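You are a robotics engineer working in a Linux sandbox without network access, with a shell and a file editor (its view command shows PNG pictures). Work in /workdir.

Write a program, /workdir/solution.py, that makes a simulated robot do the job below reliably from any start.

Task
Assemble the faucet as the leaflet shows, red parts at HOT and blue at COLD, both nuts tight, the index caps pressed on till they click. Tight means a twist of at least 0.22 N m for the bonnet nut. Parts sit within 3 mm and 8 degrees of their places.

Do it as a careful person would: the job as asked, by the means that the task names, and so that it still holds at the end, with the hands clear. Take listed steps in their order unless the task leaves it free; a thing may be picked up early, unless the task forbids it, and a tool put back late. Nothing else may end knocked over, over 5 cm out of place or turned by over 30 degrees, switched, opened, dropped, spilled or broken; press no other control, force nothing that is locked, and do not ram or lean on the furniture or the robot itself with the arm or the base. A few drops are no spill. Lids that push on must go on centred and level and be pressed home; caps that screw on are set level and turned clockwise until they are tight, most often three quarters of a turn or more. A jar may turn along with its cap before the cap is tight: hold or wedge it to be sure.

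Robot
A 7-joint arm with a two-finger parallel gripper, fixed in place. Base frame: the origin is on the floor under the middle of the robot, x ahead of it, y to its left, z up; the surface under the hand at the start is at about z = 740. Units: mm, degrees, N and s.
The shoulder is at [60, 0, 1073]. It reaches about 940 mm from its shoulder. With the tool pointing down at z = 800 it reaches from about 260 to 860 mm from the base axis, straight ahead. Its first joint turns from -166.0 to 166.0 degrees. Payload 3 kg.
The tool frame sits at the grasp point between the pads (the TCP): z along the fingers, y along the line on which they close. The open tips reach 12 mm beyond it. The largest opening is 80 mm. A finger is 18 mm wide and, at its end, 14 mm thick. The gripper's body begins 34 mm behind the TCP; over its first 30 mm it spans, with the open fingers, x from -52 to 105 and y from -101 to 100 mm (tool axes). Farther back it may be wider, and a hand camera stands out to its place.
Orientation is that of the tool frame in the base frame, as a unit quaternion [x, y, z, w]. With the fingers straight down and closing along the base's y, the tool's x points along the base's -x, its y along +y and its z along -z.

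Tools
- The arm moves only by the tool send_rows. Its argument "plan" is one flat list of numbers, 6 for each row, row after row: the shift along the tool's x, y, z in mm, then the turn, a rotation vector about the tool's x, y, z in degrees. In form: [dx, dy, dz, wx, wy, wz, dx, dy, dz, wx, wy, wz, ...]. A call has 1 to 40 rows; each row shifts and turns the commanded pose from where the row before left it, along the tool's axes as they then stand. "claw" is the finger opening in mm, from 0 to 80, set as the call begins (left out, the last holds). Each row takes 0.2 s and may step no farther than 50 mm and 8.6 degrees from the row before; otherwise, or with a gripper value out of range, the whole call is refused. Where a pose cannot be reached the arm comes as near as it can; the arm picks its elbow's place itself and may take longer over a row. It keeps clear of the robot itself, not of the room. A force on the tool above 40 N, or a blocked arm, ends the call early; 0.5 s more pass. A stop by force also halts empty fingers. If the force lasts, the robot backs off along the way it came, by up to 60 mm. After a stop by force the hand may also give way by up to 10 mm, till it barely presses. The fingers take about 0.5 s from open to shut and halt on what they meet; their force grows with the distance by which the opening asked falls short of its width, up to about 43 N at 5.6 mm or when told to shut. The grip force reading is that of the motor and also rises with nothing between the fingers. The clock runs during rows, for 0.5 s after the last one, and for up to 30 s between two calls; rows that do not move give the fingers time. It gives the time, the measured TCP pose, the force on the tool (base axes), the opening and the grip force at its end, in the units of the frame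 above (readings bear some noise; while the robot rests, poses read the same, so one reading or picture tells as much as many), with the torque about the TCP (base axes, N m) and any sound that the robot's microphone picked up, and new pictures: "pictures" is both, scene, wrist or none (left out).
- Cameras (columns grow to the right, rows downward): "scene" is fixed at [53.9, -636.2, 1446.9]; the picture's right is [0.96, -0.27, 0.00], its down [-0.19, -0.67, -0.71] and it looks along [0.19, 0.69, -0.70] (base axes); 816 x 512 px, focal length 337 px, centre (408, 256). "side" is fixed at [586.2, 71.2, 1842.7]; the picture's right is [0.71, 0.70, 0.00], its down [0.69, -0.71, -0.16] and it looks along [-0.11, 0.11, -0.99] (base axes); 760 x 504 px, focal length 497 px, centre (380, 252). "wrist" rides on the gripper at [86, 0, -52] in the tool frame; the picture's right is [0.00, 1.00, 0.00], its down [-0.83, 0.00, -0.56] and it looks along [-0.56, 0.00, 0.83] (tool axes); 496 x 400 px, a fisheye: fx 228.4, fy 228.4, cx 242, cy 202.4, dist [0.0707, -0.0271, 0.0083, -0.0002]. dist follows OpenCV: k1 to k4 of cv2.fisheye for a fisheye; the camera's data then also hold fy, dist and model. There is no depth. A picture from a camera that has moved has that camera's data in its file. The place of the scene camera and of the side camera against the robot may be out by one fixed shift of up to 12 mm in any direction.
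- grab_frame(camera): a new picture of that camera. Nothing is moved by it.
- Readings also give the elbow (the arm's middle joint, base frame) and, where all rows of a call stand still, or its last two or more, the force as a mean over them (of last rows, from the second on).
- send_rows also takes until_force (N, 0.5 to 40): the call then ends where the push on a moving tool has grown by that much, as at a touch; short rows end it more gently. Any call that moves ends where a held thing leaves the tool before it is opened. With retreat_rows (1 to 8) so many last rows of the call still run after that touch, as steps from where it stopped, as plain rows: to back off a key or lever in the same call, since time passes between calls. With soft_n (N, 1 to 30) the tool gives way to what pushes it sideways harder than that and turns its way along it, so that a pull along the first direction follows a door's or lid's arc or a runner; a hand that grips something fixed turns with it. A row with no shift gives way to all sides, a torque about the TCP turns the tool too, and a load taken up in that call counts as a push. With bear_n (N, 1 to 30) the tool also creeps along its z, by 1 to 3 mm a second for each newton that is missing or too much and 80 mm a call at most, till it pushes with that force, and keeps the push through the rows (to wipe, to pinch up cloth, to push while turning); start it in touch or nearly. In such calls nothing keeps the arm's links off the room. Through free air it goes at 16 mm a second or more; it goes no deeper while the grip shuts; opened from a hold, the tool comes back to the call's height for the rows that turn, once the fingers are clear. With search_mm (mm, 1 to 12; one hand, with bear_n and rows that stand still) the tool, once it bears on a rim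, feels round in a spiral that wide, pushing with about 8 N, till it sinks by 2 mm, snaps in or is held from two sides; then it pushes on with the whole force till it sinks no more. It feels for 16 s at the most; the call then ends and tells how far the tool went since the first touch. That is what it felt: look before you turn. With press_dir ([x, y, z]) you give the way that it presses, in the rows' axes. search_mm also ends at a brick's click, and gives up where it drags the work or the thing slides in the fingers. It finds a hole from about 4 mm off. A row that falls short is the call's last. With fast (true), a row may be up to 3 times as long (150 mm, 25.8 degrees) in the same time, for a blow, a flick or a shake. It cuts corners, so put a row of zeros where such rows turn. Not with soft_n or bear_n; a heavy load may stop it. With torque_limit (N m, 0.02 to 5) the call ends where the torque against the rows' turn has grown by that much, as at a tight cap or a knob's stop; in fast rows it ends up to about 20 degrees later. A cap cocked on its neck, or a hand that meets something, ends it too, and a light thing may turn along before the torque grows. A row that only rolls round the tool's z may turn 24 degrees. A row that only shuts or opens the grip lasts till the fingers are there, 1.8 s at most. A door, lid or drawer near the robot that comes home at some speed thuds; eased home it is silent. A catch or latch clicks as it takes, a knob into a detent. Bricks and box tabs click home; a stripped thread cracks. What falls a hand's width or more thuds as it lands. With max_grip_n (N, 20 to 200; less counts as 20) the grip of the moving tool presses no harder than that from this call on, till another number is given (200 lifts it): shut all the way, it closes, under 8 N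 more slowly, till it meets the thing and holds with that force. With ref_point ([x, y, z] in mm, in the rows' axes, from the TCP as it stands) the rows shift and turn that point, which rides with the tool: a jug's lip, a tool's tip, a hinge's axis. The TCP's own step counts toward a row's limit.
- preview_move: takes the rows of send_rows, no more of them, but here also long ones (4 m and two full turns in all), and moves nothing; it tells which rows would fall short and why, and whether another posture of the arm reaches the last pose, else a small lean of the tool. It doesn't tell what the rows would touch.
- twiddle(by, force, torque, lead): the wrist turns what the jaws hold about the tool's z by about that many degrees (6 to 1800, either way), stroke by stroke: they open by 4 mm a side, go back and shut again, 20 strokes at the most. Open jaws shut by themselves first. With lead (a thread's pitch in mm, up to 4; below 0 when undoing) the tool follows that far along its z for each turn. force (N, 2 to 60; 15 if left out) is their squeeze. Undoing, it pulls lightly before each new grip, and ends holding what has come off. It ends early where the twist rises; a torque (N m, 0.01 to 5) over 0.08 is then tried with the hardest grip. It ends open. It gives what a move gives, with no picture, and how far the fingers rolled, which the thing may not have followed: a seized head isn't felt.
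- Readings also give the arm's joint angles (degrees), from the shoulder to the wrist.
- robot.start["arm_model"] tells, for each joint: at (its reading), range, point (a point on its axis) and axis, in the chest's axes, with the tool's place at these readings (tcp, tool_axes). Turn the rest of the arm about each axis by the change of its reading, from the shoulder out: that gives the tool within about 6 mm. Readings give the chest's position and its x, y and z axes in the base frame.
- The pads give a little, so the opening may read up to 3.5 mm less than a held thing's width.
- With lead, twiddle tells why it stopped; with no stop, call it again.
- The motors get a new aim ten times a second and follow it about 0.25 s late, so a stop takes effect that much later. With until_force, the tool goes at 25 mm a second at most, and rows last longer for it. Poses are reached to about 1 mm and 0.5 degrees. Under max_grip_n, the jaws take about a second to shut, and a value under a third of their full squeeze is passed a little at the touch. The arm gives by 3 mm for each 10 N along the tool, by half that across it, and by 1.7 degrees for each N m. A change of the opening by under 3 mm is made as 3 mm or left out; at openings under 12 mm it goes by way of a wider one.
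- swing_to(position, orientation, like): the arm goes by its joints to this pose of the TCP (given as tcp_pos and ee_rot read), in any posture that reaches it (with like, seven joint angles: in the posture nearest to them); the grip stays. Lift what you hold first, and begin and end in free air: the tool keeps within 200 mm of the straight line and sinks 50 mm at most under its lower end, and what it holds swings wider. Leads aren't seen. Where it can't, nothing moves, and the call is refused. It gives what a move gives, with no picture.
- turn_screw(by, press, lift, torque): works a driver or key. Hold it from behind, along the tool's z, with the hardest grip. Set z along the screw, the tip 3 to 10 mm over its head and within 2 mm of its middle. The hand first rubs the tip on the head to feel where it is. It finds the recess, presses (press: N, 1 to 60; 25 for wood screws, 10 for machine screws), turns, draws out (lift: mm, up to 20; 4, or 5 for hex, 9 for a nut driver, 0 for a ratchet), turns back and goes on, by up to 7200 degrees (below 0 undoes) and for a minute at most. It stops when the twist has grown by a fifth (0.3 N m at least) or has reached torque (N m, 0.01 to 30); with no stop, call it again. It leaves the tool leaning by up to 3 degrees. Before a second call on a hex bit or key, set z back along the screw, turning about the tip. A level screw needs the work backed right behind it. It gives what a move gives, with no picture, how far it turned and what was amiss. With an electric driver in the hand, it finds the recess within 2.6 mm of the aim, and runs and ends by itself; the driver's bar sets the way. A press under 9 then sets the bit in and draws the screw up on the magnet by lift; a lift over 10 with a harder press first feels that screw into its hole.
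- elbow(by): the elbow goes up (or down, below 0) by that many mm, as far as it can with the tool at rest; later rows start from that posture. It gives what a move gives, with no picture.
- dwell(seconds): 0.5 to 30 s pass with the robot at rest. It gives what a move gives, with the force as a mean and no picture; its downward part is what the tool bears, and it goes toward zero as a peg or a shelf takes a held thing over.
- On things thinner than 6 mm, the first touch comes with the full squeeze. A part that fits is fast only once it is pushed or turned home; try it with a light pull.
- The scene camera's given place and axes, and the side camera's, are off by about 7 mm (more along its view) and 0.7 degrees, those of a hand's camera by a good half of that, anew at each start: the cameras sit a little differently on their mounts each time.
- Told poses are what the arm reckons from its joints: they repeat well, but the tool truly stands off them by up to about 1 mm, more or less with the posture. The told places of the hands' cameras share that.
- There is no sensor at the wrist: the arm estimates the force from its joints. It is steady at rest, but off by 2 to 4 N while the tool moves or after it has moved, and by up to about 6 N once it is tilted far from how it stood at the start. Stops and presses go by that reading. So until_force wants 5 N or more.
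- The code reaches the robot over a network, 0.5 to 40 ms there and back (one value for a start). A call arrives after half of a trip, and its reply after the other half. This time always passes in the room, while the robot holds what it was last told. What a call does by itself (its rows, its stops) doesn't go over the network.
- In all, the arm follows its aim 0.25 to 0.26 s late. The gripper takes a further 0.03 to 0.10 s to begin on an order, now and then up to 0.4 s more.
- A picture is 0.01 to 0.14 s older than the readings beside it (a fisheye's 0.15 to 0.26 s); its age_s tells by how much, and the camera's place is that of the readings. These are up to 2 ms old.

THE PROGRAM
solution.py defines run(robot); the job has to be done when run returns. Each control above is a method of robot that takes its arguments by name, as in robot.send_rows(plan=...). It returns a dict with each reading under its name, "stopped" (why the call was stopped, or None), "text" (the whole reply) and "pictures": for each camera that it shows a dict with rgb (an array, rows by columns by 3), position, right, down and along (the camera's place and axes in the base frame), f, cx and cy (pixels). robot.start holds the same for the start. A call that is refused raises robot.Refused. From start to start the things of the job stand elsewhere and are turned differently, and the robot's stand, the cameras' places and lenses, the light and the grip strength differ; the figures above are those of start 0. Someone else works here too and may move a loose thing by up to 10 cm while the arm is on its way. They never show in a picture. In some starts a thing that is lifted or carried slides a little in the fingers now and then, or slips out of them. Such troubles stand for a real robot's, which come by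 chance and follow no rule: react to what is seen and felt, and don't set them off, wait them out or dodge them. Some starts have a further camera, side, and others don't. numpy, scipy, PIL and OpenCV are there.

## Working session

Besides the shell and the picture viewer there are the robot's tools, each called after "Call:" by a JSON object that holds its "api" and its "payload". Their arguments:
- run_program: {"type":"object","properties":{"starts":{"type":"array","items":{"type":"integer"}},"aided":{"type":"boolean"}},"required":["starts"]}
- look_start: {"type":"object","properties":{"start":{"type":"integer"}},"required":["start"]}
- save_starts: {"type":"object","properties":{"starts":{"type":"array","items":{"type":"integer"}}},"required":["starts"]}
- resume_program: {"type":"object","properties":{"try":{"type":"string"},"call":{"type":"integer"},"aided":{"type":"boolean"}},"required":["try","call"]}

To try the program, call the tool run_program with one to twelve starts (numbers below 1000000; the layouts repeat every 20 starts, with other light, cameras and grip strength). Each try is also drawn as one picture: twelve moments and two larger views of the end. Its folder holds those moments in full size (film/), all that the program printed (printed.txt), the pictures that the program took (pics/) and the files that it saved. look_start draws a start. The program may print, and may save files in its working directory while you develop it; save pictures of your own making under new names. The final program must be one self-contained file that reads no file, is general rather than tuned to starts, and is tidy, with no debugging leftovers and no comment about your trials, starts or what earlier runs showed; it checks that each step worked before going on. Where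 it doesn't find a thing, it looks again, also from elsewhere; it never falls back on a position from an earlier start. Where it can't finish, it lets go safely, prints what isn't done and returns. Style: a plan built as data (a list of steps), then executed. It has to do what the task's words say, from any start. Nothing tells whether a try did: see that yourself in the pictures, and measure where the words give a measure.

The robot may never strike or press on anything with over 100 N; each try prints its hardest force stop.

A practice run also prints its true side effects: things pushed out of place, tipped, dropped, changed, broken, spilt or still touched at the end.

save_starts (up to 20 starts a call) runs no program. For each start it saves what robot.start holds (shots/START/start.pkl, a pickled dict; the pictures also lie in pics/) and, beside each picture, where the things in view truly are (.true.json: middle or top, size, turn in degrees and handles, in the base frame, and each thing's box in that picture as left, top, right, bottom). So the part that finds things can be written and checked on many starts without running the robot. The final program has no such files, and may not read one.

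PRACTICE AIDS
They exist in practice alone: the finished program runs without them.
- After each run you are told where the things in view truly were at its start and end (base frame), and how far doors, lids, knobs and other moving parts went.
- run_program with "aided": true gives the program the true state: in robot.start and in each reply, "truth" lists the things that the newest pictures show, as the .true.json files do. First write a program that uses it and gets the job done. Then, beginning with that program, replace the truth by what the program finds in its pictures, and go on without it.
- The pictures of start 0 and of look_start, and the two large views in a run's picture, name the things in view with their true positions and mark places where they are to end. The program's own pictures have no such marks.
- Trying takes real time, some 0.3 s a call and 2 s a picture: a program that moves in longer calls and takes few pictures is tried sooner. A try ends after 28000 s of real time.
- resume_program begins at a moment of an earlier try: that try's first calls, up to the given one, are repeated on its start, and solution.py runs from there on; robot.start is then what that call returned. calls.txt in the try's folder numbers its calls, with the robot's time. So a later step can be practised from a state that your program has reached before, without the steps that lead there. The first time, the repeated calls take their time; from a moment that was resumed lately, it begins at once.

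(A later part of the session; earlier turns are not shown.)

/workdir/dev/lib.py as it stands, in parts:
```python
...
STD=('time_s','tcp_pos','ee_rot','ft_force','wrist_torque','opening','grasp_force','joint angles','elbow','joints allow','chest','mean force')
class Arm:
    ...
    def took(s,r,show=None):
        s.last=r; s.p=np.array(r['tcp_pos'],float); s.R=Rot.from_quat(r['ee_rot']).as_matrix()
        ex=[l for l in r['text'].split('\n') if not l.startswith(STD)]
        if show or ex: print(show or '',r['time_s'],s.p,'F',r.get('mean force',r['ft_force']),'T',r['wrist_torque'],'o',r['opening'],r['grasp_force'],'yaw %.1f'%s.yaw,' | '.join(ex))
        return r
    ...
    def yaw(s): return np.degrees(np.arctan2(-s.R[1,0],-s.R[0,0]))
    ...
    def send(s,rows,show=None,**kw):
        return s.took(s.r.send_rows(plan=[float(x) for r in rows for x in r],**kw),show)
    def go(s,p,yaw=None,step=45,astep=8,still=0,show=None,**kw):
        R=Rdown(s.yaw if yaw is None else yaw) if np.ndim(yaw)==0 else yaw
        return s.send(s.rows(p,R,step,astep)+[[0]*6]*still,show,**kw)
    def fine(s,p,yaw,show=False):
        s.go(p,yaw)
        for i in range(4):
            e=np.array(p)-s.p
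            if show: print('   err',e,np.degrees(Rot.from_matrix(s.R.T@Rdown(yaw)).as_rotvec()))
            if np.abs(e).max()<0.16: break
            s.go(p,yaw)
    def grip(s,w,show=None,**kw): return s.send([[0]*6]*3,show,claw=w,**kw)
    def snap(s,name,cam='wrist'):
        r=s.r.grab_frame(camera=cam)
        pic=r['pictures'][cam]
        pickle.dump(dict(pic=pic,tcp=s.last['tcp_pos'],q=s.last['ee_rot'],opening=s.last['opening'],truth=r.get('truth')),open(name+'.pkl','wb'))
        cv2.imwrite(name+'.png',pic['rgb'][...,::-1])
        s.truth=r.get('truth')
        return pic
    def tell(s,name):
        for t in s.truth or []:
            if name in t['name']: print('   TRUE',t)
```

View /workdir/dev/v.png

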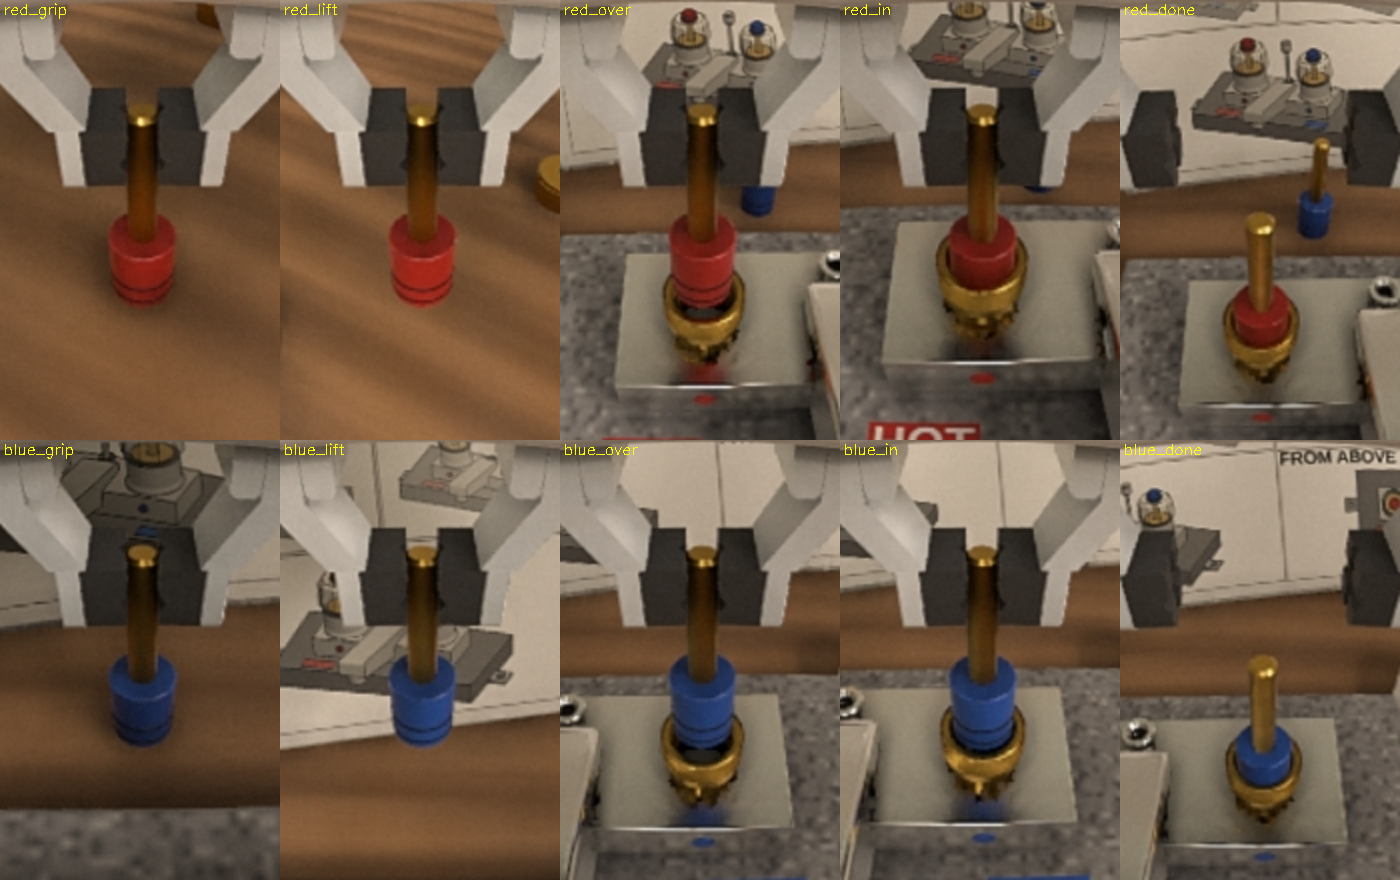

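```bash
cd /workdir; cat > dev/e4.py <<'E'
def run(robot):
    a=Arm(robot)
    cp=a.p.copy(); cR=a.R.copy()
    def mv(d,n=1,tag=''):
        nonlocal cp
        d=np.array(d,float); a.send([list(cR.T@d/n)+[0,0,0]]*n); cp=cp+d
        print(tag,d,n,'t',a.last['time_s'],'err',a.p-cp,np.degrees(Rot.from_matrix(cR.T@a.R).as_rotvec()),a.last['ft_force'])
    mv([0,0,0]); mv([0,0,30],2)
    for i in range(3): mv([0,0,0],3)
    mv([0,100,0],3)
    for i in range(3): mv([0,0,0],3)
    robot.dwell(seconds=5); mv([0,0,0])
    for i in range(6): mv([0.3,0,0])
    for i in range(6): mv([-0.3,0,0])
    for i in range(4): mv([0,0.3,0])
    for i in range(4): mv([0,-0.3,0])
    for i in range(6): mv([0,0,-5],3)
    for i in range(3): mv([0,0,0],3)
    mv([0,-100,0],3);mv([0,0,-5],3);mv([0,0,-5],3)
E
cat dev/lib.py dev/e4.py > solution.py
```

```text
(no output)
```

Call:
{"api": "resume_program", "payload": {"try": "runs/006_start10", "call": 48, "aided": true}}

```text
start 10: the program ran to its end; ended at 81 s after 43 calls; force stops 0; side effects: none; picture: runs/007_start10/film.png
truly, at the start (base frame, mm): red valve cartridge middle [473.0, 426.0, 772.0], turned 69.0 degrees; chrome collar middle [660.0, 302.0, 753.0], turned 103.0 degrees; acrylic knob middle [426.0, 70.0, 757.0], turned -27.0 degrees; blue valve cartridge middle [691.0, 160.0, 772.0], turned -9.0 degrees; chrome collar middle [443.0, 520.0, 753.0], turned 97.0 degrees; acrylic knob middle [662.0, -10.0, 757.0], turned -78.0 degrees; lift rod middle [617.0, -199.0, 790.0], turned -55.0 degrees; bonnet nut middle [688.0, 486.0, 750.0], turned 23.0 degrees; red index cap middle [487.0, -61.0, 747.0], turned -23.0 degrees; bonnet nut middle [631.0, 412.0, 750.0], turned -54.0 degrees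; blue index cap middle [555.0, -59.0, 747.0], turned 163.0 degrees
truly, at the end (base frame, mm): red valve cartridge middle [590.0, 191.0, 819.0], turned 40.0 degrees; chrome collar middle [660.0, 302.0, 753.0], turned 103.0 degrees; acrylic knob middle [426.0, 70.0, 757.0], turned -27.0 degrees; blue valve cartridge middle [590.0, 89.0, 819.0], turned -9.0 degrees; chrome collar middle [443.0, 520.0, 753.0], turned 97.0 degrees; acrylic knob middle [662.0, -10.0, 757.0], turned -78.0 degrees; lift rod middle [617.0, -199.0, 790.0], turned -55.0 degrees; bonnet nut middle [688.0, 486.0, 750.0], turned 23.0 degrees; red index cap middle [487.0, -61.0, 747.0], turned -23.0 degrees; bonnet nut middle [631.0, 412.0, 750.0], turned -54.0 degrees; blue index cap middle [555.0, -59.0, 747.0], turned 163.0 degrees; leaflet middle [852.0, 86.0, 873.0], turned -81.0 degrees; rod block middle [615.0, -199.0, 755.0], turned -55.0 degrees
err [ 0.9 -0.1 -0.4] [0. 0. 0.] [-0.7, 0.2, 0.8]
 [0. 0. 0.] 1 t 53.4 err [ 0.9 -0.1 -0.4] [0. 0. 0.] [-0.8, 0.1, 0.8]
 [0.3 0.  0. ] 1 t 54.1 err [ 0.6 -0.1 -0.4] [0. 0. 0.] [-0.7, 0.3, 0.8]
 [0.3 0.  0. ] 1 t 54.8 err [ 0.3 -0.1 -0.4] [0. 0. 0.] [-0.8, 0.3, 0.7]
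 [0.3 0.  0. ] 1 t 55.5 err [ 0.  -0.1 -0.4] [0. 0. 0.] [-0.7, 0.3, 0.8]
 [0.3 0.  0. ] 1 t 56.2 err [ 0.6  0.  -0.4] [0. 0. 0.] [-0.6, 0.0, 0.4]
 [0.3 0.  0. ] 1 t 57.0 err [ 0.3  0.  -0.3] [0. 0. 0.] [-0.6, 0.0, 0.4]
 [0.3 0.  0. ] 1 t 57.7 err [ 0.8 -0.4 -0.2] [0. 0. 0.] [-0.9, -0.3, 0.3]
 [-0.3  0.   0. ] 1 t 58.4 err [ 1.1 -0.4 -0.2] [0. 0. 0.] [-0.9, -0.3, 0.3]
 [-0.3  0.   0. ] 1 t 59.1 err [0.4 0.1 0.1] [0. 0. 0.] [-0.7, -0.3, 0.3]
 [-0.3  0.   0. ] 1 t 59.9 err [0.7 0.1 0. ] [0. 0. 0.] [-0.8, -0.3, 0.3]
 [-0.3  0.   0. ] 1 t 60.6 err [1.  0.1 0. ] [0. 0. 0.] [-0.6, -0.3, 0.3]
 [-0.3  0.   0. ] 1 t 61.3 err [ 0.5  0.5 -0.3] [0. 0. 0.] [-0.2, -0.7, 0.2]
 [-0.3  0.   0. ] 1 t 62.0 err [ 0.8  0.5 -0.3] [0. 0. 0.] [-0.3, -0.6, 0.1]
 [0.  0.3 0. ] 1 t 62.8 err [ 0.8  0.1 -0.4] [0. 0. 0.] [-0.2, -0.6, 0.1]
 [0.  0.3 0. ] 1 t 63.5 err [ 0.8 -0.2 -0.3] [0. 0. 0.] [-0.2, -0.6, 0.1]
 [0.  0.3 0. ] 1 t 64.2 err [ 0.7 -0.4 -0.4] [0. 0. 0.] [-0.3, -0.7, 0.1]
 [0.  0.3 0. ] 1 t 65.0 err [ 0.8 -0.7 -0.4] [0. 0. 0.] [-0.3, -0.6, 0.1]
 [ 0.  -0.3  0. ] 1 t 65.7 err [ 0.8 -0.5 -0.4] [0. 0. 0.] [-0.2, -0.7, 0.1]
 [ 0.  -0.3  0. ] 1 t 66.4 err [ 0.8 -0.1 -0.4] [0. 0. 0.] [-0.3, -0.6, 0.1]
 [ 0.  -0.3  0. ] 1 t 67.1 err [ 0.7  0.2 -0.4] [0. 0. 0.] [-0.3, -0.6, 0.2]
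 [ 0.  -0.3  0. ] 1 t 67.8 err [ 0.8  0.4 -0.4] [0. 0. 0.] [-0.3, -0.6, 0.1]
 [ 0.  0. -5.] 3 t 69.0 err [ 0.6  0.2 -0.5] [0. 0. 0.] [-0.8, -0.3, 0.1]
 [ 0.  0. -5.] 3 t 70.1 err [ 0.7  0.3 -0.3] [0. 0. 0.] [-0.2, -0.5, 0.5]
 [ 0.  0. -5.] 3 t 71.2 err [0.6 0.2 0.1] [0. 0. 0.] [-0.1, -0.3, 0.0]
 [ 0.  0. -5.] 3 t 72.3 err [ 0.9  0.  -0.8] [0. 0. 0.] [-0.2, -0.3, 0.0]
 [ 0.  0. -5.] 3 t 73.5 err [ 1.  -0.1 -0.5] [0. 0. 0.] [0.5, -0.8, 0.2]
 [ 0.  0. -5.] 3 t 74.6 err [ 0.9  0.3 -0.6] [0. 0. 0.] [0.7, -0.6, 1.2]
 [0. 0. 0.] 3 t 75.7 err [ 1.   0.2 -0.4] [0. 0. 0.] [0.5, -0.5, 1.3]
 [0. 0. 0.] 3 t 76.8 err [ 1.   0.2 -0.4] [0. 0. 0.] [0.5, -0.5, 1.2]
 [0. 0. 0.] 3 t 78.0 err [ 1.   0.3 -0.4] [0. 0. 0.] [0.5, -0.4, 1.2]
 [   0. -100.    0.] 3 t 79.1 err [-0.5 -0.2  0. ] [-0.11 -0.11 -0.  ] [-0.2, 0.1, -0.3]
 [ 0.  0. -5.] 3 t 80.2 err [ 0.2  0.1 -0.1] [0. 0. 0.] [0.3, -0.4, -0.5]
 [ 0.  0. -5.] 3 t 81.3 err [ 0.4  0.1 -0.5] [0. 0. 0.] [1.1, -0.5, 0.5]
```

```bash
cd /workdir; cat $(ls -d runs/* | tail -1)/printed.txt | cut -c1-150
```

```text
 37.6 [590.3  89.1 879.9] F [-0.1, -0.3, -0.5] T [0.08, 0.04, -0.09] o 40.1 0.2 yaw 0.0 taken
 [0. 0. 0.] 1 t 38.3 err [ 0.2  0.  -0.1] [0. 0. 0.] [0.0, -0.2, -0.5]
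 [ 0.  0. 30.] 2 t 39.2 err [ 0.1  0.2 -0.4] [0. 0. 0.] [-1.2, -0.7, -1.1]
 [0. 0. 0.] 3 t 40.4 err [ 0.2  0.2 -0.2] [0. 0. 0.] [-1.0, -0.6, -0.9]
 [0. 0. 0.] 3 t 41.5 err [ 0.2  0.2 -0.2] [0. 0. 0.] [-1.0, -0.7, -0.9]
 [0. 0. 0.] 3 t 42.6 err [ 0.2  0.2 -0.2] [0. 0. 0.] [-1.0, -0.7, -0.9]
 [  0. 100.   0.] 3 t 43.7 err [ 1.  -0.3 -0.6] [ 0.23 -0.    0.12] [-0.4, -0.2, 0.4]
 [0. 0. 0.] 3 t 44.9 err [ 0.9 -0.1 -0.4] [0. 0. 0.] [-0.7, 0.2, 0.9]
 [0. 0. 0.] 3 t 46.0 err [ 0.9 -0.1 -0.4] [0. 0. 0.] [-0.8, 0.2, 0.8]
 [0. 0. 0.] 3 t 47.1 err [ 0.9 -0.1 -0.4] [0. 0. 0.] [-0.7, 0.2, 0.8]
 [0. 0. 0.] 1 t 53.4 err [ 0.9 -0.1 -0.4] [0. 0. 0.] [-0.8, 0.1, 0.8]
 [0.3 0.  0. ] 1 t 54.1 err [ 0.6 -0.1 -0.4] [0. 0. 0.] [-0.7, 0.3, 0.8]
 [0.3 0.  0. ] 1 t 54.8 err [ 0.3 -0.1 -0.4] [0. 0. 0.] [-0.8, 0.3, 0.7]
 [0.3 0.  0. ] 1 t 55.5 err [ 0.  -0.1 -0.4] [0. 0. 0.] [-0.7, 0.3, 0.8]
 [0.3 0.  0. ] 1 t 56.2 err [ 0.6  0.  -0.4] [0. 0. 0.] [-0.6, 0.0, 0.4]
 [0.3 0.  0. ] 1 t 57.0 err [ 0.3  0.  -0.3] [0. 0. 0.] [-0.6, 0.0, 0.4]
 [0.3 0.  0. ] 1 t 57.7 err [ 0.8 -0.4 -0.2] [0. 0. 0.] [-0.9, -0.3, 0.3]
 [-0.3  0.   0. ] 1 t 58.4 err [ 1.1 -0.4 -0.2] [0. 0. 0.] [-0.9, -0.3, 0.3]
 [-0.3  0.   0. ] 1 t 59.1 err [0.4 0.1 0.1] [0. 0. 0.] [-0.7, -0.3, 0.3]
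 [-0.3  0.   0. ] 1 t 59.9 err [0.7 0.1 0. ] [0. 0. 0.] [-0.8, -0.3, 0.3]
 [-0.3  0.   0. ] 1 t 60.6 err [1.  0.1 0. ] [0. 0. 0.] [-0.6, -0.3, 0.3]
 [-0.3  0.   0. ] 1 t 61.3 err [ 0.5  0.5 -0.3] [0. 0. 0.] [-0.2, -0.7, 0.2]
 [-0.3  0.   0. ] 1 t 62.0 err [ 0.8  0.5 -0.3] [0. 0. 0.] [-0.3, -0.6, 0.1]
 [0.  0.3 0. ] 1 t 62.8 err [ 0.8  0.1 -0.4] [0. 0. 0.] [-0.2, -0.6, 0.1]
 [0.  0.3 0. ] 1 t 63.5 err [ 0.8 -0.2 -0.3] [0. 0. 0.] [-0.2, -0.6, 0.1]
 [0.  0.3 0. ] 1 t 64.2 err [ 0.7 -0.4 -0.4] [0. 0. 0.] [-0.3, -0.7, 0.1]
 [0.  0.3 0. ] 1 t 65.0 err [ 0.8 -0.7 -0.4] [0. 0. 0.] [-0.3, -0.6, 0.1]
 [ 0.  -0.3  0. ] 1 t 65.7 err [ 0.8 -0.5 -0.4] [0. 0. 0.] [-0.2, -0.7, 0.1]
 [ 0.  -0.3  0. ] 1 t 66.4 err [ 0.8 -0.1 -0.4] [0. 0. 0.] [-0.3, -0.6, 0.1]
 [ 0.  -0.3  0. ] 1 t 67.1 err [ 0.7  0.2 -0.4] [0. 0. 0.] [-0.3, -0.6, 0.2]
 [ 0.  -0.3  0. ] 1 t 67.8 err [ 0.8  0.4 -0.4] [0. 0. 0.] [-0.3, -0.6, 0.1]
 [ 0.  0. -5.] 3 t 69.0 err [ 0.6  0.2 -0.5] [0. 0. 0.] [-0.8, -0.3, 0.1]
 [ 0.  0. -5.] 3 t 70.1 err [ 0.7  0.3 -0.3] [0. 0. 0.] [-0.2, -0.5, 0.5]
 [ 0.  0. -5.] 3 t 71.2 err [0.6 0.2 0.1] [0. 0. 0.] [-0.1, -0.3, 0.0]
 [ 0.  0. -5.] 3 t 72.3 err [ 0.9  0.  -0.8] [0. 0. 0.] [-0.2, -0.3, 0.0]
 [ 0.  0. -5.] 3 t 73.5 err [ 1.  -0.1 -0.5] [0. 0. 0.] [0.5, -0.8, 0.2]
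 [ 0.  0. -5.] 3 t 74.6 err [ 0.9  0.3 -0.6] [0. 0. 0.] [0.7, -0.6, 1.2]
 [0. 0. 0.] 3 t 75.7 err [ 1.   0.2 -0.4] [0. 0. 0.] [0.5, -0.5, 1.3]
 [0. 0. 0.] 3 t 76.8 err [ 1.   0.2 -0.4] [0. 0. 0.] [0.5, -0.5, 1.2]
 [0. 0. 0.] 3 t 78.0 err [ 1.   0.3 -0.4] [0. 0. 0.] [0.5, -0.4, 1.2]
 [   0. -100.    0.] 3 t 79.1 err [-0.5 -0.2  0. ] [-0.11 -0.11 -0.  ] [-0.2, 0.1, -0.3]
 [ 0.  0. -5.] 3 t 80.2 err [ 0.2  0.1 -0.1] [0. 0. 0.] [0.3, -0.4, -0.5]
 [ 0.  0. -5.] 3 t 81.3 err [ 0.4  0.1 -0.5] [0. 0. 0.] [1.1, -0.5, 0.5]
```

```bash
cd /workdir; cat > dev/e5.py <<'E'
def run(robot):
    a=Arm(robot)
    tx,ty=590.2,191
    # palm height over the stem
    a.go([tx,ty,880],0,claw=60); a.go([tx,ty,830],0); a.go([tx,ty,805],0,step=2,until_force=8,show='palm')
    a.go([tx,ty,890],0)
    x,y=631,412
    a.go([x,y,890],0,claw=60); a.go([x,y,790],0); a.go([x,y,764],0,step=10)
    a.grip(0,'grip'); a.snap('nut_grip'); a.tell('nut')
    a.go([x,y,890],0); a.go([tx,ty,890],0); a.fine([tx,ty,880],0); a.snap('nut_over'); a.tell('nut')
    a.go([tx,ty,805],0,step=4,until_force=8,show='ins'); a.snap('nut_in'); a.tell('nut')
E
cat dev/lib.py dev/e5.py > solution.py
```

```text
(no output)
```

Call:
{"api": "resume_program", "payload": {"try": "runs/006_start10", "call": 48, "aided": true}}

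```text
start 10: the program ran to its end; ended at 59 s after 19 calls; force stops 0; side effects: fc nut cold is still touched; picture: runs/008_start10/film.png
truly, at the start (base frame, mm): red valve cartridge middle [473.0, 426.0, 772.0], turned 69.0 degrees; chrome collar middle [660.0, 302.0, 753.0], turned 103.0 degrees; acrylic knob middle [426.0, 70.0, 757.0], turned -27.0 degrees; blue valve cartridge middle [691.0, 160.0, 772.0], turned -9.0 degrees; chrome collar middle [443.0, 520.0, 753.0], turned 97.0 degrees; acrylic knob middle [662.0, -10.0, 757.0], turned -78.0 degrees; lift rod middle [617.0, -199.0, 790.0], turned -55.0 degrees; bonnet nut middle [688.0, 486.0, 750.0], turned 23.0 degrees; red index cap middle [487.0, -61.0, 747.0], turned -23.0 degrees; bonnet nut middle [631.0, 412.0, 750.0], turned -54.0 degrees; blue index cap middle [555.0, -59.0, 747.0], turned 163.0 degrees
truly, at the end (base frame, mm): red valve cartridge middle [590.0, 191.0, 819.0], turned 40.0 degrees; chrome collar middle [660.0, 302.0, 753.0], turned 103.0 degrees; acrylic knob middle [426.0, 70.0, 757.0], turned -27.0 degrees; blue valve cartridge middle [590.0, 89.0, 819.0], turned -9.0 degrees; chrome collar middle [443.0, 520.0, 753.0], turned 97.0 degrees; acrylic knob middle [662.0, -10.0, 757.0], turned -78.0 degrees; lift rod middle [617.0, -199.0, 790.0], turned -55.0 degrees; bonnet nut middle [688.0, 486.0, 750.0], turned 23.0 degrees; red index cap middle [487.0, -61.0, 747.0], turned -23.0 degrees; bonnet nut middle [590.0, 191.0, 809.0], turned -51.0 degrees; blue index cap middle [555.0, -59.0, 747.0], turned 163.0 degrees; leaflet middle [852.0, 86.0, 873.0], turned -81.0 degrees; rod block middle [615.0, -199.0, 755.0], turned -55.0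 degrees
 37.6 [590.4  89.3 879.9] F [-0.1, -0.3, -0.5] T [0.08, 0.04, -0.09] o 40.1 0.2 yaw 0.0 taken
palm 42.2 [591.3 190.8 816.9] F [-1.1, 0.0, 1.1] T [-0.02, -0.13, -0.13] o 60.1 0.1 yaw 0.2 stopped in row 10: the force on the tool changed by as much as was asked; the commanded pose now lies on the row's line, as far along as the tool got
grip 48.6 [630.4 411.6 763.2] F [-0.58, 0.57, 0.5] T [-0.14, -0.03, -0.14] o 35.8 27.8 yaw -0.1 
   TRUE {'name': 'bonnet nut', 'centre': [688.0, 486.0, 750.0], 'size': [37.0, 37.0, 20.0], 'yaw': 23.0, 'tilt': 0, 'foot_top_z': [740.0, 760.0]}
   TRUE {'name': 'bonnet nut', 'centre': [631.0, 412.0, 750.0], 'size': [37.0, 37.0, 20.0], 'yaw': -54.0, 'tilt': 1, 'foot_top_z': [740.0, 761.0]}
   TRUE {'name': 'bonnet nut', 'centre': [688.0, 486.0, 750.0], 'size': [37.0, 37.0, 20.0], 'yaw': 23.0, 'tilt': 0, 'foot_top_z': [740.0, 760.0]}
   TRUE {'name': 'bonnet nut', 'centre': [591.0, 191.0, 867.0], 'size': [37.0, 37.0, 20.0], 'yaw': -54.0, 'tilt': 1, 'foot_top_z': [856.0, 877.0]}
ins 58.9 [589.7 191.3 821.9] F [-1.4, -1.3, 1.1] T [0.26, -0.15, -0.02] o 35.6 27.6 yaw 0.2 stopped in row 17: the force on the tool changed by as much as was asked; the commanded pose now lies on the row's line, as far along as the tool got
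   TRUE {'name': 'bonnet nut', 'centre': [688.0, 486.0, 750.0], 'size': [37.0, 37.0, 20.0], 'yaw': 23.0, 'tilt': 0, 'foot_top_z': [740.0, 760.0]}
   TRUE {'name': 'bonnet nut', 'centre': [590.0, 191.0, 809.0], 'size': [37.0, 37.0, 20.0], 'yaw': -51.0, 'tilt': 0, 'foot_top_z': [799.0, 819.0]}
```

```bash
cd /workdir; cat > dev/e6.py <<'E'
def run(robot):
    a=Arm(robot)
    def tell():
        a.snap('x'); print('   ',[ (t['centre'],t['yaw'],t['tilt'],t['foot_top_z']) for t in a.truth if 'nut' in t['name'] and t['centre'][2]>780])
    for k in range(4):
        for j in range(2):
            a.send([[0,0,0,0,0,12]]*5,'turn',bear_n=5,torque_limit=0.45); tell()
            if a.last['stopped']: break
        if a.last['stopped']: break
        a.grip(50); a.go([590.2,191,820],60); a.grip(0,'regrip'); tell()
    a.send([[0]*6]*3,'rest')
    a.snap('nut_tight')
    a.grip(50,'open'); a.go([590.2,191,890]); a.go([590.2,191,890],0); tell()
E
cat dev/lib.py dev/e6.py > solution.py
```

```text
(no output)
```

Call:
{"api": "resume_program", "payload": {"try": "runs/008_start10", "call": 67, "aided": true}}

```text
start 10: the program ran to its end; ended at 105 s after 38 calls; force stops 0; side effects: none; picture: runs/009_start10/film.png
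truly, at the start (base frame, mm): red valve cartridge middle [473.0, 426.0, 772.0], turned 69.0 degrees; chrome collar middle [660.0, 302.0, 753.0], turned 103.0 degrees; acrylic knob middle [426.0, 70.0, 757.0], turned -27.0 degrees; blue valve cartridge middle [691.0, 160.0, 772.0], turned -9.0 degrees; chrome collar middle [443.0, 520.0, 753.0], turned 97.0 degrees; acrylic knob middle [662.0, -10.0, 757.0], turned -78.0 degrees; lift rod middle [617.0, -199.0, 790.0], turned -55.0 degrees; bonnet nut middle [688.0, 486.0, 750.0], turned 23.0 degrees; red index cap middle [487.0, -61.0, 747.0], turned -23.0 degrees; bonnet nut middle [631.0, 412.0, 750.0], turned -54.0 degrees; blue index cap middle [555.0, -59.0, 747.0], turned 163.0 degrees
truly, at the end (base frame, mm): red valve cartridge middle [590.0, 191.0, 819.0], turned 78.0 degrees; chrome collar middle [660.0, 302.0, 753.0], turned 103.0 degrees; acrylic knob middle [426.0, 70.0, 757.0], turned -27.0 degrees; blue valve cartridge middle [590.0, 89.0, 819.0], turned -9.0 degrees; chrome collar middle [443.0, 520.0, 753.0], turned 97.0 degrees; acrylic knob middle [662.0, -10.0, 757.0], turned -78.0 degrees; lift rod middle [617.0, -199.0, 790.0], turned -55.0 degrees; bonnet nut middle [688.0, 486.0, 750.0], turned 23.0 degrees; red index cap middle [487.0, -61.0, 747.0], turned -23.0 degrees; bonnet nut middle [590.0, 191.0, 807.0], turned -165.0 degrees; blue index cap middle [555.0, -59.0, 747.0], turned 163.0 degrees; leaflet middle [852.0, 86.0, 873.0], turned -81.0 degrees; rod block middle [615.0, -199.0, 755.0], turned -55.0 degrees
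 58.9 [589.6 191.1 821.9] F [-1.0, -1.1, 0.6] T [0.26, -0.14, -0.03] o 35.6 26.8 yaw 0.2 taken
turn 60.5 [590.  191.5 821.6] F [-0.8, 1.0, 3.6] T [-0.2, 0.14, 0.02] o 35.5 27.6 yaw -60.0 
    [([590.0, 191.0, 809.0], -111.0, 0, [799.0, 819.0])]
turn 62.0 [590.4 191.3 821.3] F [-2.9, -1.1, 5.7] T [0.07, 0.01, -0.05] o 35.2 26.7 yaw -120.3 
    [([590.0, 191.0, 809.0], -168.0, 0, [799.0, 819.0])]
regrip 69.9 [590.5 191.1 820.5] F [-1.08, -1.04, 0.48] T [0.18, -0.03, 0.17] o 35.2 27.9 yaw 60.0 
    [([590.0, 191.0, 809.0], -167.0, 0, [799.0, 819.0])]
turn 71.4 [590.6 191.2 820.3] F [-1.9, -0.9, 4.1] T [-0.02, 0.17, -0.06] o 35.1 27.4 yaw 0.1 
    [([590.0, 191.0, 809.0], 134.0, 0, [799.0, 819.0])]
turn 73.0 [590.5 191.1 820. ] F [-1.8, -0.4, 7.8] T [0.07, 0.07, 0.07] o 35.1 27.7 yaw -60.1 
    [([590.0, 191.0, 808.0], 74.0, 0, [798.0, 818.0])]
regrip 79.8 [590.  190.9 817.7] F [0.13, 0.02, -0.1] T [0.08, 0.15, -0.06] o 35.1 28.4 yaw 60.2 
    [([590.0, 191.0, 808.0], 74.0, 0, [798.0, 818.0])]
turn 81.4 [589.8 191.2 817.5] F [-0.9, -2.0, 5.3] T [0.12, 0.22, 0.1] o 35.1 28.1 yaw 0.2 
    [([590.0, 191.0, 808.0], 14.0, 0, [798.0, 818.0])]
turn 83.0 [590.1 191.4 817.1] F [-2.2, 0.0, 5.1] T [0.04, 0.09, 0.04] o 35.1 28.2 yaw -59.7 
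    [([590.0, 191.0, 808.0], -46.0, 0, [798.0, 818.0])]
regrip 89.6 [590.4 191.2 817.8] F [-0.71, -0.95, 0.48] T [0.19, 0.1, -0.07] o 35.1 27.8 yaw 59.9 
    [([590.0, 191.0, 808.0], -46.0, 0, [798.0, 818.0])]
turn 91.2 [590.5 191.2 817.5] F [-3.4, -0.6, 3.1] T [0.01, -0.13, 0.02] o 35.1 27.9 yaw -0.1 
    [([590.0, 191.0, 808.0], -106.0, 0, [798.0, 818.0])]
turn 92.7 [590.6 190.9 817.3] F [-2.2, -1.8, 4.8] T [0.11, 0.09, -0.09] o 35.1 28.2 yaw -60.1 
    [([590.0, 191.0, 807.0], -165.0, 0, [797.0, 817.0])]
regrip 99.3 [590.6 191.3 818.3] F [0.56, -0.92, -0.54] T [0.03, 0.02, -0.03] o 35.1 28.2 yaw 60.1 
    [([590.0, 191.0, 807.0], -165.0, 0, [797.0, 817.0])]
rest 100.5 [590.6 191.3 818.3] F [1.12, -1.32, -0.51] T [0.03, 0.02, -0.02] o 35.1 27.9 yaw 60.1 
open 101.9 [590.6 191.3 818.3] F [-0.45, -0.71, -0.44] T [0.14, 0.03, 0.01] o 50.0 0.0 yaw 60.1 
    [([590.0, 191.0, 807.0], -165.0, 0, [797.0, 817.0])]
```

```bash
cd /workdir; tail -2 runs/009_start10/calls.txt; cat > dev/e6.py <<'E'
def run(robot):
    a=Arm(robot)
    def tell():
        a.snap('x'); print('   ',[ (t['centre'],t['yaw'],t['tilt'],t['foot_top_z']) for t in a.truth if 'nut' in t['name'] and t['centre'][2]>780])
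    a.go([590.2,191,890],90,claw=50); a.go([590.2,191,821],90)
    for k in range(6):
        a.grip(0)
        for j in range(1):
            a.send([[0,0,.05,0,0,10]]*16,'turn',torque_limit=0.45); tell()
        if a.last['stopped']: break
        a.grip(50); a.go([590.2,191,821],10); a.go([590.2,191,821],90)
    a.send([[0]*6]*3,'rest')
    for j in range(4):
        a.send([[0,0,0,0,0,1.5]]+[[0]*6]*2,'more')
    tell()
    a.snap('nut_tight')
    a.grip(50,'open'); a.go([590.2,191,890]); a.go([590.2,191,890],0); tell()
E
cat dev/lib.py dev/e6.py > solution.py
```

```text
104 104.9 s send_rows
105 104.9 s grab_frame
```

Call:
{"api": "resume_program", "payload": {"try": "runs/009_start10", "call": 105, "aided": true}}

```text
start 10: the program ran to its end; ended at 169 s after 40 calls; force stops 0; side effects: none; picture: runs/010_start10/film.png
truly, at the start (base frame, mm): red valve cartridge middle [473.0, 426.0, 772.0], turned 69.0 degrees; chrome collar middle [660.0, 302.0, 753.0], turned 103.0 degrees; acrylic knob middle [426.0, 70.0, 757.0], turned -27.0 degrees; blue valve cartridge middle [691.0, 160.0, 772.0], turned -9.0 degrees; chrome collar middle [443.0, 520.0, 753.0], turned 97.0 degrees; acrylic knob middle [662.0, -10.0, 757.0], turned -78.0 degrees; lift rod middle [617.0, -199.0, 790.0], turned -55.0 degrees; bonnet nut middle [688.0, 486.0, 750.0], turned 23.0 degrees; red index cap middle [487.0, -61.0, 747.0], turned -23.0 degrees; bonnet nut middle [631.0, 412.0, 750.0], turned -54.0 degrees; blue index cap middle [555.0, -59.0, 747.0], turned 163.0 degrees
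truly, at the end (base frame, mm): red valve cartridge middle [590.0, 191.0, 819.0], turned 78.0 degrees; chrome collar middle [660.0, 302.0, 753.0], turned 103.0 degrees; acrylic knob middle [426.0, 70.0, 757.0], turned -27.0 degrees; blue valve cartridge middle [590.0, 89.0, 819.0], turned -9.0 degrees; chrome collar middle [443.0, 520.0, 753.0], turned 97.0 degrees; acrylic knob middle [662.0, -10.0, 757.0], turned -78.0 degrees; lift rod middle [617.0, -199.0, 790.0], turned -55.0 degrees; bonnet nut middle [688.0, 486.0, 750.0], turned 23.0 degrees; red index cap middle [487.0, -61.0, 747.0], turned -23.0 degrees; bonnet nut middle [590.0, 191.0, 805.0], turned -71.0 degrees; blue index cap middle [555.0, -59.0, 747.0], turned 163.0 degrees; leaflet middle [852.0, 86.0, 873.0], turned -81.0 degrees; rod block middle [615.0, -199.0, 755.0], turned -55.0 degrees
 104.9 [590.5 191.1 888.9] F [-1.1, 0.6, 0.6] T [-0.15, -0.02, 0.02] o 50.0 0.2 yaw -0.2 taken
turn 113.9 [590.2 191.2 821. ] F [-0.9, 0.1, 3.5] T [0.08, 0.09, -0.02] o 35.1 28.0 yaw -70.3 
    [([590.0, 191.0, 807.0], 34.0, 0, [797.0, 817.0])]
turn 125.5 [590.1 191.  820.4] F [-1.2, -1.0, 3.0] T [0.2, 0.05, -0.07] o 35.9 28.5 yaw -70.5 
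    [([590.0, 191.0, 806.0], -126.0, 0, [796.0, 816.0])]
turn 137.6 [590.2 191.2 820.8] F [-0.8, -0.4, 3.4] T [0.04, 0.17, 0.06] o 35.9 28.0 yaw -70.4 
    [([590.0, 191.0, 805.0], 74.0, 0, [795.0, 815.0])]
turn 149.3 [590.7 190.1 819.7] F [-0.9, -1.6, 2.2] T [0.09, 0.04, 0.18] o 36.1 27.6 yaw -70.2 
    [([590.0, 191.0, 805.0], -69.0, 0, [795.0, 815.0])]
turn 158.8 [589.8 190.1 820.6] F [0.0, -1.5, 1.3] T [0.11, 0.01, -0.09] o 35.1 28.3 yaw 64.2 stopped in row 4: the torque grew by the amount asked; the commanded pose is now the measured one
    [([590.0, 191.0, 805.0], -69.0, 0, [795.0, 815.0])]
rest 159.9 [589.8 190.1 820.6] F [0.0, -1.46, 1.23] T [0.18, 0.01, 0.1] o 35.1 28.3 yaw 64.4 
more 161.1 [589.9 190.2 820.6] F [0.11, -2.24, 1.37] T [0.18, 0.05, 0.11] o 35.2 28.3 yaw 63.3 
more 162.2 [589.9 190.4 820.6] F [0.55, -1.66, 1.46] T [-0.02, -0.15, 0.09] o 35.3 27.9 yaw 61.8 
more 163.3 [590.  190.5 820.6] F [1.62, -0.19, 1.0] T [0.28, 0.11, 0.3] o 35.5 27.6 yaw 60.3 
more 164.4 [589.8 190.4 820.6] F [-0.67, -1.6, 1.49] T [0.07, -0.16, 0.35] o 35.6 28.2 yaw 58.6 
    [([590.0, 191.0, 805.0], -70.0, 0, [795.0, 815.0])]
open 165.8 [589.8 190.4 820.6] F [-0.71, -1.4, 1.29] T [0.09, -0.07, 0.0] o 49.6 0.1 yaw 58.0 
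    [([590.0, 191.0, 805.0], -71.0, 0, [795.0, 815.0])]
```

```bash
cd /workdir; cat > dev/e7.py <<'E'
def run(robot):
    a=Arm(robot)
    tx,ty=590.3,89.2
    def tell():
        a.snap('x'); print('   ',[ (t['centre'],t['yaw'],t['tilt'],t['foot_top_z']) for t in a.truth if 'nut' in t['name'] and t['centre'][2]>780 and t['centre'][1]<140])
    x,y=688,486
    a.go([x,y,890],0,claw=60); a.go([x,y,790],0); a.go([x,y,764],0,step=10)
    a.grip(0,'grip')
    a.go([x,y,890],0); a.go([tx,ty,890],0); a.go([tx,ty,880],0)
    a.go([tx,ty,815],0,step=4,until_force=8,show='ins'); tell()
    for k in range(3):
        a.took(robot.twiddle(by=1800,force=25,torque=0.35,lead=1.5),'tw'); tell()
        if 'no stop' not in a.last['text'] and k>=0: break
    a.go([tx,ty,819.5],claw=50); a.grip(0,'regrip',max_grip_n=200)
    for j in range(14):
        a.send([[0,0,0,0,0,2]]+[[0]*6]*1); print(a.yaw.round(1),a.last['wrist_torque'],a.last['opening'],a.last['grasp_force'],end='')
        tell()
    a.grip(50,'open'); a.go([tx,ty,890]); a.go([tx,ty,890],0); tell()
E
cat dev/lib.py dev/e7.py > solution.py; tail -1 runs/010_start10/calls.txt
```

```text
145 168.9 s grab_frame
```

Call:
{"api": "resume_program", "payload": {"try": "runs/010_start10", "call": 145, "aided": true}}

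```text
start 10: the program ran to its end; ended at 271 s after 45 calls; force stops 0; side effects: none; picture: runs/011_start10/film.png
truly, at the start (base frame, mm): red valve cartridge middle [473.0, 426.0, 772.0], turned 69.0 degrees; chrome collar middle [660.0, 302.0, 753.0], turned 103.0 degrees; acrylic knob middle [426.0, 70.0, 757.0], turned -27.0 degrees; blue valve cartridge middle [691.0, 160.0, 772.0], turned -9.0 degrees; chrome collar middle [443.0, 520.0, 753.0], turned 97.0 degrees; acrylic knob middle [662.0, -10.0, 757.0], turned -78.0 degrees; lift rod middle [617.0, -199.0, 790.0], turned -55.0 degrees; bonnet nut middle [688.0, 486.0, 750.0], turned 23.0 degrees; red index cap middle [487.0, -61.0, 747.0], turned -23.0 degrees; bonnet nut middle [631.0, 412.0, 750.0], turned -54.0 degrees; blue index cap middle [555.0, -59.0, 747.0], turned 163.0 degrees
truly, at the end (base frame, mm): red valve cartridge middle [590.0, 191.0, 819.0], turned 78.0 degrees; chrome collar middle [660.0, 302.0, 753.0], turned 103.0 degrees; acrylic knob middle [426.0, 70.0, 757.0], turned -27.0 degrees; blue valve cartridge middle [590.0, 89.0, 819.0], turned -9.0 degrees; chrome collar middle [443.0, 520.0, 753.0], turned 97.0 degrees; acrylic knob middle [662.0, -10.0, 757.0], turned -78.0 degrees; lift rod middle [617.0, -199.0, 790.0], turned -55.0 degrees; bonnet nut middle [590.0, 89.0, 805.0], turned 39.0 degrees; red index cap middle [487.0, -61.0, 747.0], turned -23.0 degrees; bonnet nut middle [590.0, 191.0, 805.0], turned -71.0 degrees; blue index cap middle [555.0, -59.0, 747.0], turned 163.0 degrees; leaflet middle [852.0, 86.0, 873.0], turned -81.0 degrees; rod block middle [615.0, -199.0, 755.0], turned -55.0 degrees
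 168.9 [590.7 190.9 890.2] F [0.0, -0.6, 1.6] T [0.12, 0.05, 0.08] o 49.6 0.1 yaw 0.1 taken
grip 174.8 [688.  485.2 763.4] F [-0.01, 0.09, -0.8] T [0.0, 0.03, 0.06] o 35.8 28.1 yaw 0.1 
ins 184.8 [590.2  89.  822.7] F [-0.4, -0.4, 1.9] T [0.1, -0.05, 0.08] o 35.8 27.9 yaw -0.3 stopped in row 17: the force on the tool changed by as much as was asked; the commanded pose now lies on the row's line, as far along as the tool got
    [([590.0, 89.0, 809.0], 22.0, 0, [799.0, 819.0])]
tw 248.4 [590.4  89.2 819.8] F [-1.18, -0.04, -0.63] T [-0.05, -0.07, -0.04] o 54.8 0.1 yaw -130.5 fingers rolled: 1030.0 | strokes: 7
    [([590.0, 89.0, 805.0], 71.0, 0, [795.0, 815.0])]
regrip 250.5 [590.4  89.4 819.4] F [0.38, 0.56, 0.55] T [-0.17, 0.18, 0.17] o 35.8 27.6 yaw -130.5 
-132.4 [-0.02, 0.02, -0.19] 35.8 27.7    [([590.0, 89.0, 805.0], 69.0, 0, [795.0, 815.0])]
-134.5 [-0.04, -0.02, -0.05] 35.8 27.8    [([590.0, 89.0, 805.0], 67.0, 0, [795.0, 815.0])]
-136.6 [-0.23, 0.07, 0.04] 35.8 28.3    [([590.0, 89.0, 805.0], 65.0, 0, [795.0, 815.0])]
-138.3 [-0.13, -0.03, -0.03] 35.8 28.2    [([590.0, 89.0, 805.0], 63.0, 0, [795.0, 815.0])]
-140.3 [0.0, 0.15, -0.04] 35.6 28.4    [([590.0, 89.0, 805.0], 61.0, 0, [795.0, 815.0])]
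-142.6 [0.13, 0.01, -0.01] 35.6 28.6    [([590.0, 89.0, 805.0], 58.0, 0, [795.0, 815.0])]
-144.4 [0.25, -0.04, -0.25] 35.6 28.0    [([590.0, 89.0, 805.0], 56.0, 0, [795.0, 815.0])]
-146.5 [0.21, 0.05, 0.01] 35.6 28.3    [([590.0, 89.0, 805.0], 54.0, 0, [795.0, 815.0])]
-148.4 [0.3, 0.24, -0.07] 35.6 27.9    [([590.0, 89.0, 805.0], 52.0, 0, [795.0, 815.0])]
-150.3 [0.47, -0.07, 0.09] 35.5 27.9    [([590.0, 89.0, 805.0], 50.0, 0, [795.0, 815.0])]
-152.6 [0.34, 0.04, 0.05] 35.4 27.9    [([590.0, 89.0, 805.0], 46.0, 0, [795.0, 815.0])]
-154.2 [0.2, 0.17, 0.25] 35.1 28.1    [([590.0, 89.0, 805.0], 42.0, 0, [795.0, 815.0])]
-156.0 [0.07, 0.06, -0.07] 35.1 28.1    [([590.0, 89.0, 805.0], 39.0, 0, [795.0, 815.0])]
-156.0 [0.05, 0.02, -0.05] 35.1 28.0    [([590.0, 89.0, 805.0], 39.0, 0, [795.0, 815.0])]
open 265.7 [589.2  89.  819.6] F [-0.58, -0.62, -0.22] T [-0.09, -0.04, -0.08] o 50.0 0.1 yaw -156.0 
    [([590.0, 89.0, 805.0], 39.0, 0, [795.0, 815.0])]
```

```bash
cd /workdir; cat > dev/e8.py <<'E'
def run(robot):
    a=Arm(robot)
    tx,ty=590.3,89.2
    def tell():
        a.snap('x'); return [ (t['yaw'],t['foot_top_z']) for t in a.truth if 'nut' in t['name'] and t['centre'][2]>780 and t['centre'][1]<140]
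    print(a.last['joint angles'])
    a.go([tx,ty,890],100); a.go([tx,ty,819.5],claw=50); a.grip(0,'regrip')
    print(a.last['joint angles'])
    def raw(rows,**kw):
        r=robot.send_rows(plan=[float(x) for q in rows for x in q],**kw); a.last=r; a.p=np.array(r['tcp_pos']); a.R=Rot.from_quat(r['ee_rot']).as_matrix(); return r
    for j in range(16):
        r=raw([[0,0,0,0,0,1.5]]*2); print('%.1f'%a.yaw,r['wrist_torque'][2],r['opening'],tell())
    for lim in (.3,.4,.5,.6,.8,1.0,1.2):
        y0=a.yaw; r=raw([[0,0,0,0,0,2]]*10,torque_limit=lim); print('lim',lim,'turned %.1f'%(y0-a.yaw),bool(r['stopped']),r['wrist_torque'][2],r['opening'],tell(),[l for l in r['text'].split('\n') if not l.startswith(STD) and 'stopped' not in l])
    a.grip(50,'open'); a.go([tx,ty,890]); a.go([tx,ty,890],100)
    for lim in (.15,.2,.25,.3,.15,.2,.25,.3):
        y0=a.yaw; r=raw([[0,0,0,0,0,10]]*16,torque_limit=lim); print('free lim',lim,'turned %.1f'%(y0-a.yaw),bool(r['stopped']),r['wrist_torque'][2]); a.go([tx,ty,890],100)
    a.go([tx,ty,890],0); a.snap('nuts')
E
cat dev/lib.py dev/e8.py > solution.py; tail -1 runs/011_start10/calls.txt
```

```text
190 271.3 s grab_frame
```

Call:
{"api": "resume_program", "payload": {"try": "runs/011_start10", "call": 190, "aided": true}}

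```text
start 10: the program ran to its end; ended at 333 s after 70 calls; force stops 0; side effects: none; picture: runs/012_start10/film.png
truly, at the start (base frame, mm): red valve cartridge middle [473.0, 426.0, 772.0], turned 69.0 degrees; chrome collar middle [660.0, 302.0, 753.0], turned 103.0 degrees; acrylic knob middle [426.0, 70.0, 757.0], turned -27.0 degrees; blue valve cartridge middle [691.0, 160.0, 772.0], turned -9.0 degrees; chrome collar middle [443.0, 520.0, 753.0], turned 97.0 degrees; acrylic knob middle [662.0, -10.0, 757.0], turned -78.0 degrees; lift rod middle [617.0, -199.0, 790.0], turned -55.0 degrees; bonnet nut middle [688.0, 486.0, 750.0], turned 23.0 degrees; red index cap middle [487.0, -61.0, 747.0], turned -23.0 degrees; bonnet nut middle [631.0, 412.0, 750.0], turned -54.0 degrees; blue index cap middle [555.0, -59.0, 747.0], turned 163.0 degrees
truly, at the end (base frame, mm): red valve cartridge middle [590.0, 191.0, 819.0], turned 78.0 degrees; chrome collar middle [660.0, 302.0, 753.0], turned 103.0 degrees; acrylic knob middle [426.0, 70.0, 757.0], turned -27.0 degrees; blue valve cartridge middle [590.0, 89.0, 819.0], turned -9.0 degrees; chrome collar middle [443.0, 520.0, 753.0], turned 97.0 degrees; acrylic knob middle [662.0, -10.0, 757.0], turned -78.0 degrees; lift rod middle [617.0, -199.0, 790.0], turned -55.0 degrees; bonnet nut middle [590.0, 89.0, 805.0], turned 2.0 degrees; red index cap middle [487.0, -61.0, 747.0], turned -23.0 degrees; bonnet nut middle [590.0, 191.0, 805.0], turned -71.0 degrees; blue index cap middle [555.0, -59.0, 747.0], turned 163.0 degrees; leaflet middle [852.0, 86.0, 873.0], turned -81.0 degrees; rod block middle [615.0, -199.0, 755.0], turned -55.0 degrees
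09 36.1 [(2.0, [795.0, 815.0])] []
open 313.3 [590.   89.5 819.2] F [-0.45, -0.56, 0.41] T [0.08, -0.09, -0.04] o 50.0 0.1 yaw -87.7 
 316.8 [589.5  86.8 890.3] F [-0.4, -0.5, 0.7] T [0.04, -0.03, -0.11] o 50.0 0.0 yaw -156.5 out of reach, approached as far as the arm can: row 10 (row 10: joint 2, 7 at its end (1 is at the shoulder); short by 1.0 mm and 8.0 degrees)
free lim 0.15 turned -0.1 False -0.06
 318.3 [589.1  86.1 890.2] F [-0.5, -0.8, 0.9] T [0.07, -0.06, 0.04] o 50.0 0.2 yaw -156.5 out of reach, approached as far as the arm can: row 1 (row 1: joint 2, 7 at its end (1 is at the shoulder); short by 2.0 mm and 8.0 degrees)
free lim 0.2 turned 0.5 False -0.14
 319.8 [588.5  85.  890.1] F [-0.4, -1.0, 1.3] T [0.03, 0.01, -0.15] o 50.0 0.1 yaw -156.9 out of reach, approached as far as the arm can: row 1 (row 1: joint 7 at its end (1 is at the shoulder); short by 0.0 mm and 8.0 degrees)
free lim 0.25 turned 0.0 False 0.06
 321.3 [588.3  84.2 890.3] F [-1.0, -0.7, 0.8] T [-0.09, 0.14, 0.06] o 50.0 0.1 yaw -156.9 out of reach, approached as far as the arm can: row 1 (row 1: joint 2, 7 at its end (1 is at the shoulder); short by 0.0 mm and 8.0 degrees)
free lim 0.3 turned 0.0 False 0.0
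 322.8 [588.   83.3 890.2] F [-0.8, -0.6, 1.0] T [0.13, 0.02, 0.01] o 50.0 0.1 yaw -156.9 out of reach, approached as far as the arm can: row 1 (row 1: joint 7 at its end (1 is at the shoulder); short by 0.0 mm and 8.0 degrees)
free lim 0.15 turned 0.0 False 0.08
 324.3 [587.5  82.3 890.2] F [-1.5, -1.0, 0.1] T [0.12, -0.15, 0.08] o 50.0 0.1 yaw -156.9 out of reach, approached as far as the arm can: row 1 (row 1: joint 2, 7 at its end (1 is at the shoulder); short by 1.0 mm and 8.0 degrees)
free lim 0.2 turned 0.5 False -0.13
 325.8 [587.6  82.3 890.2] F [-1.5, -1.1, -0.9] T [0.1, 0.0, -0.12] o 50.0 0.0 yaw -157.4 out of reach, approached as far as the arm can: row 1 (row 1: joint 7 at its end (1 is at the shoulder); short by 1.0 mm and 8.0 degrees)
free lim 0.25 turned -0.0 False -0.01
 327.3 [586.9  80.7 890.7] F [-1.2, -0.6, 0.1] T [0.09, -0.09, -0.01] o 50.0 0.1 yaw -157.4 out of reach, approached as far as the arm can: row 1 (row 1: joint 2, 7 at its end (1 is at the shoulder); short by 1.0 mm and 8.0 degrees)
free lim 0.3 turned 0.0 False 0.12
 328.9 [587.2  82.1 890.3] F [-0.9, -1.0, -0.3] T [0.07, 0.09, 0.1] o 50.0 0.1 yaw -157.4 out of reach, approached as far as the arm can: row 1 (row 1: joint 7 at its end (1 is at the shoulder); short by 1.0 mm and 8.0 degrees)
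```

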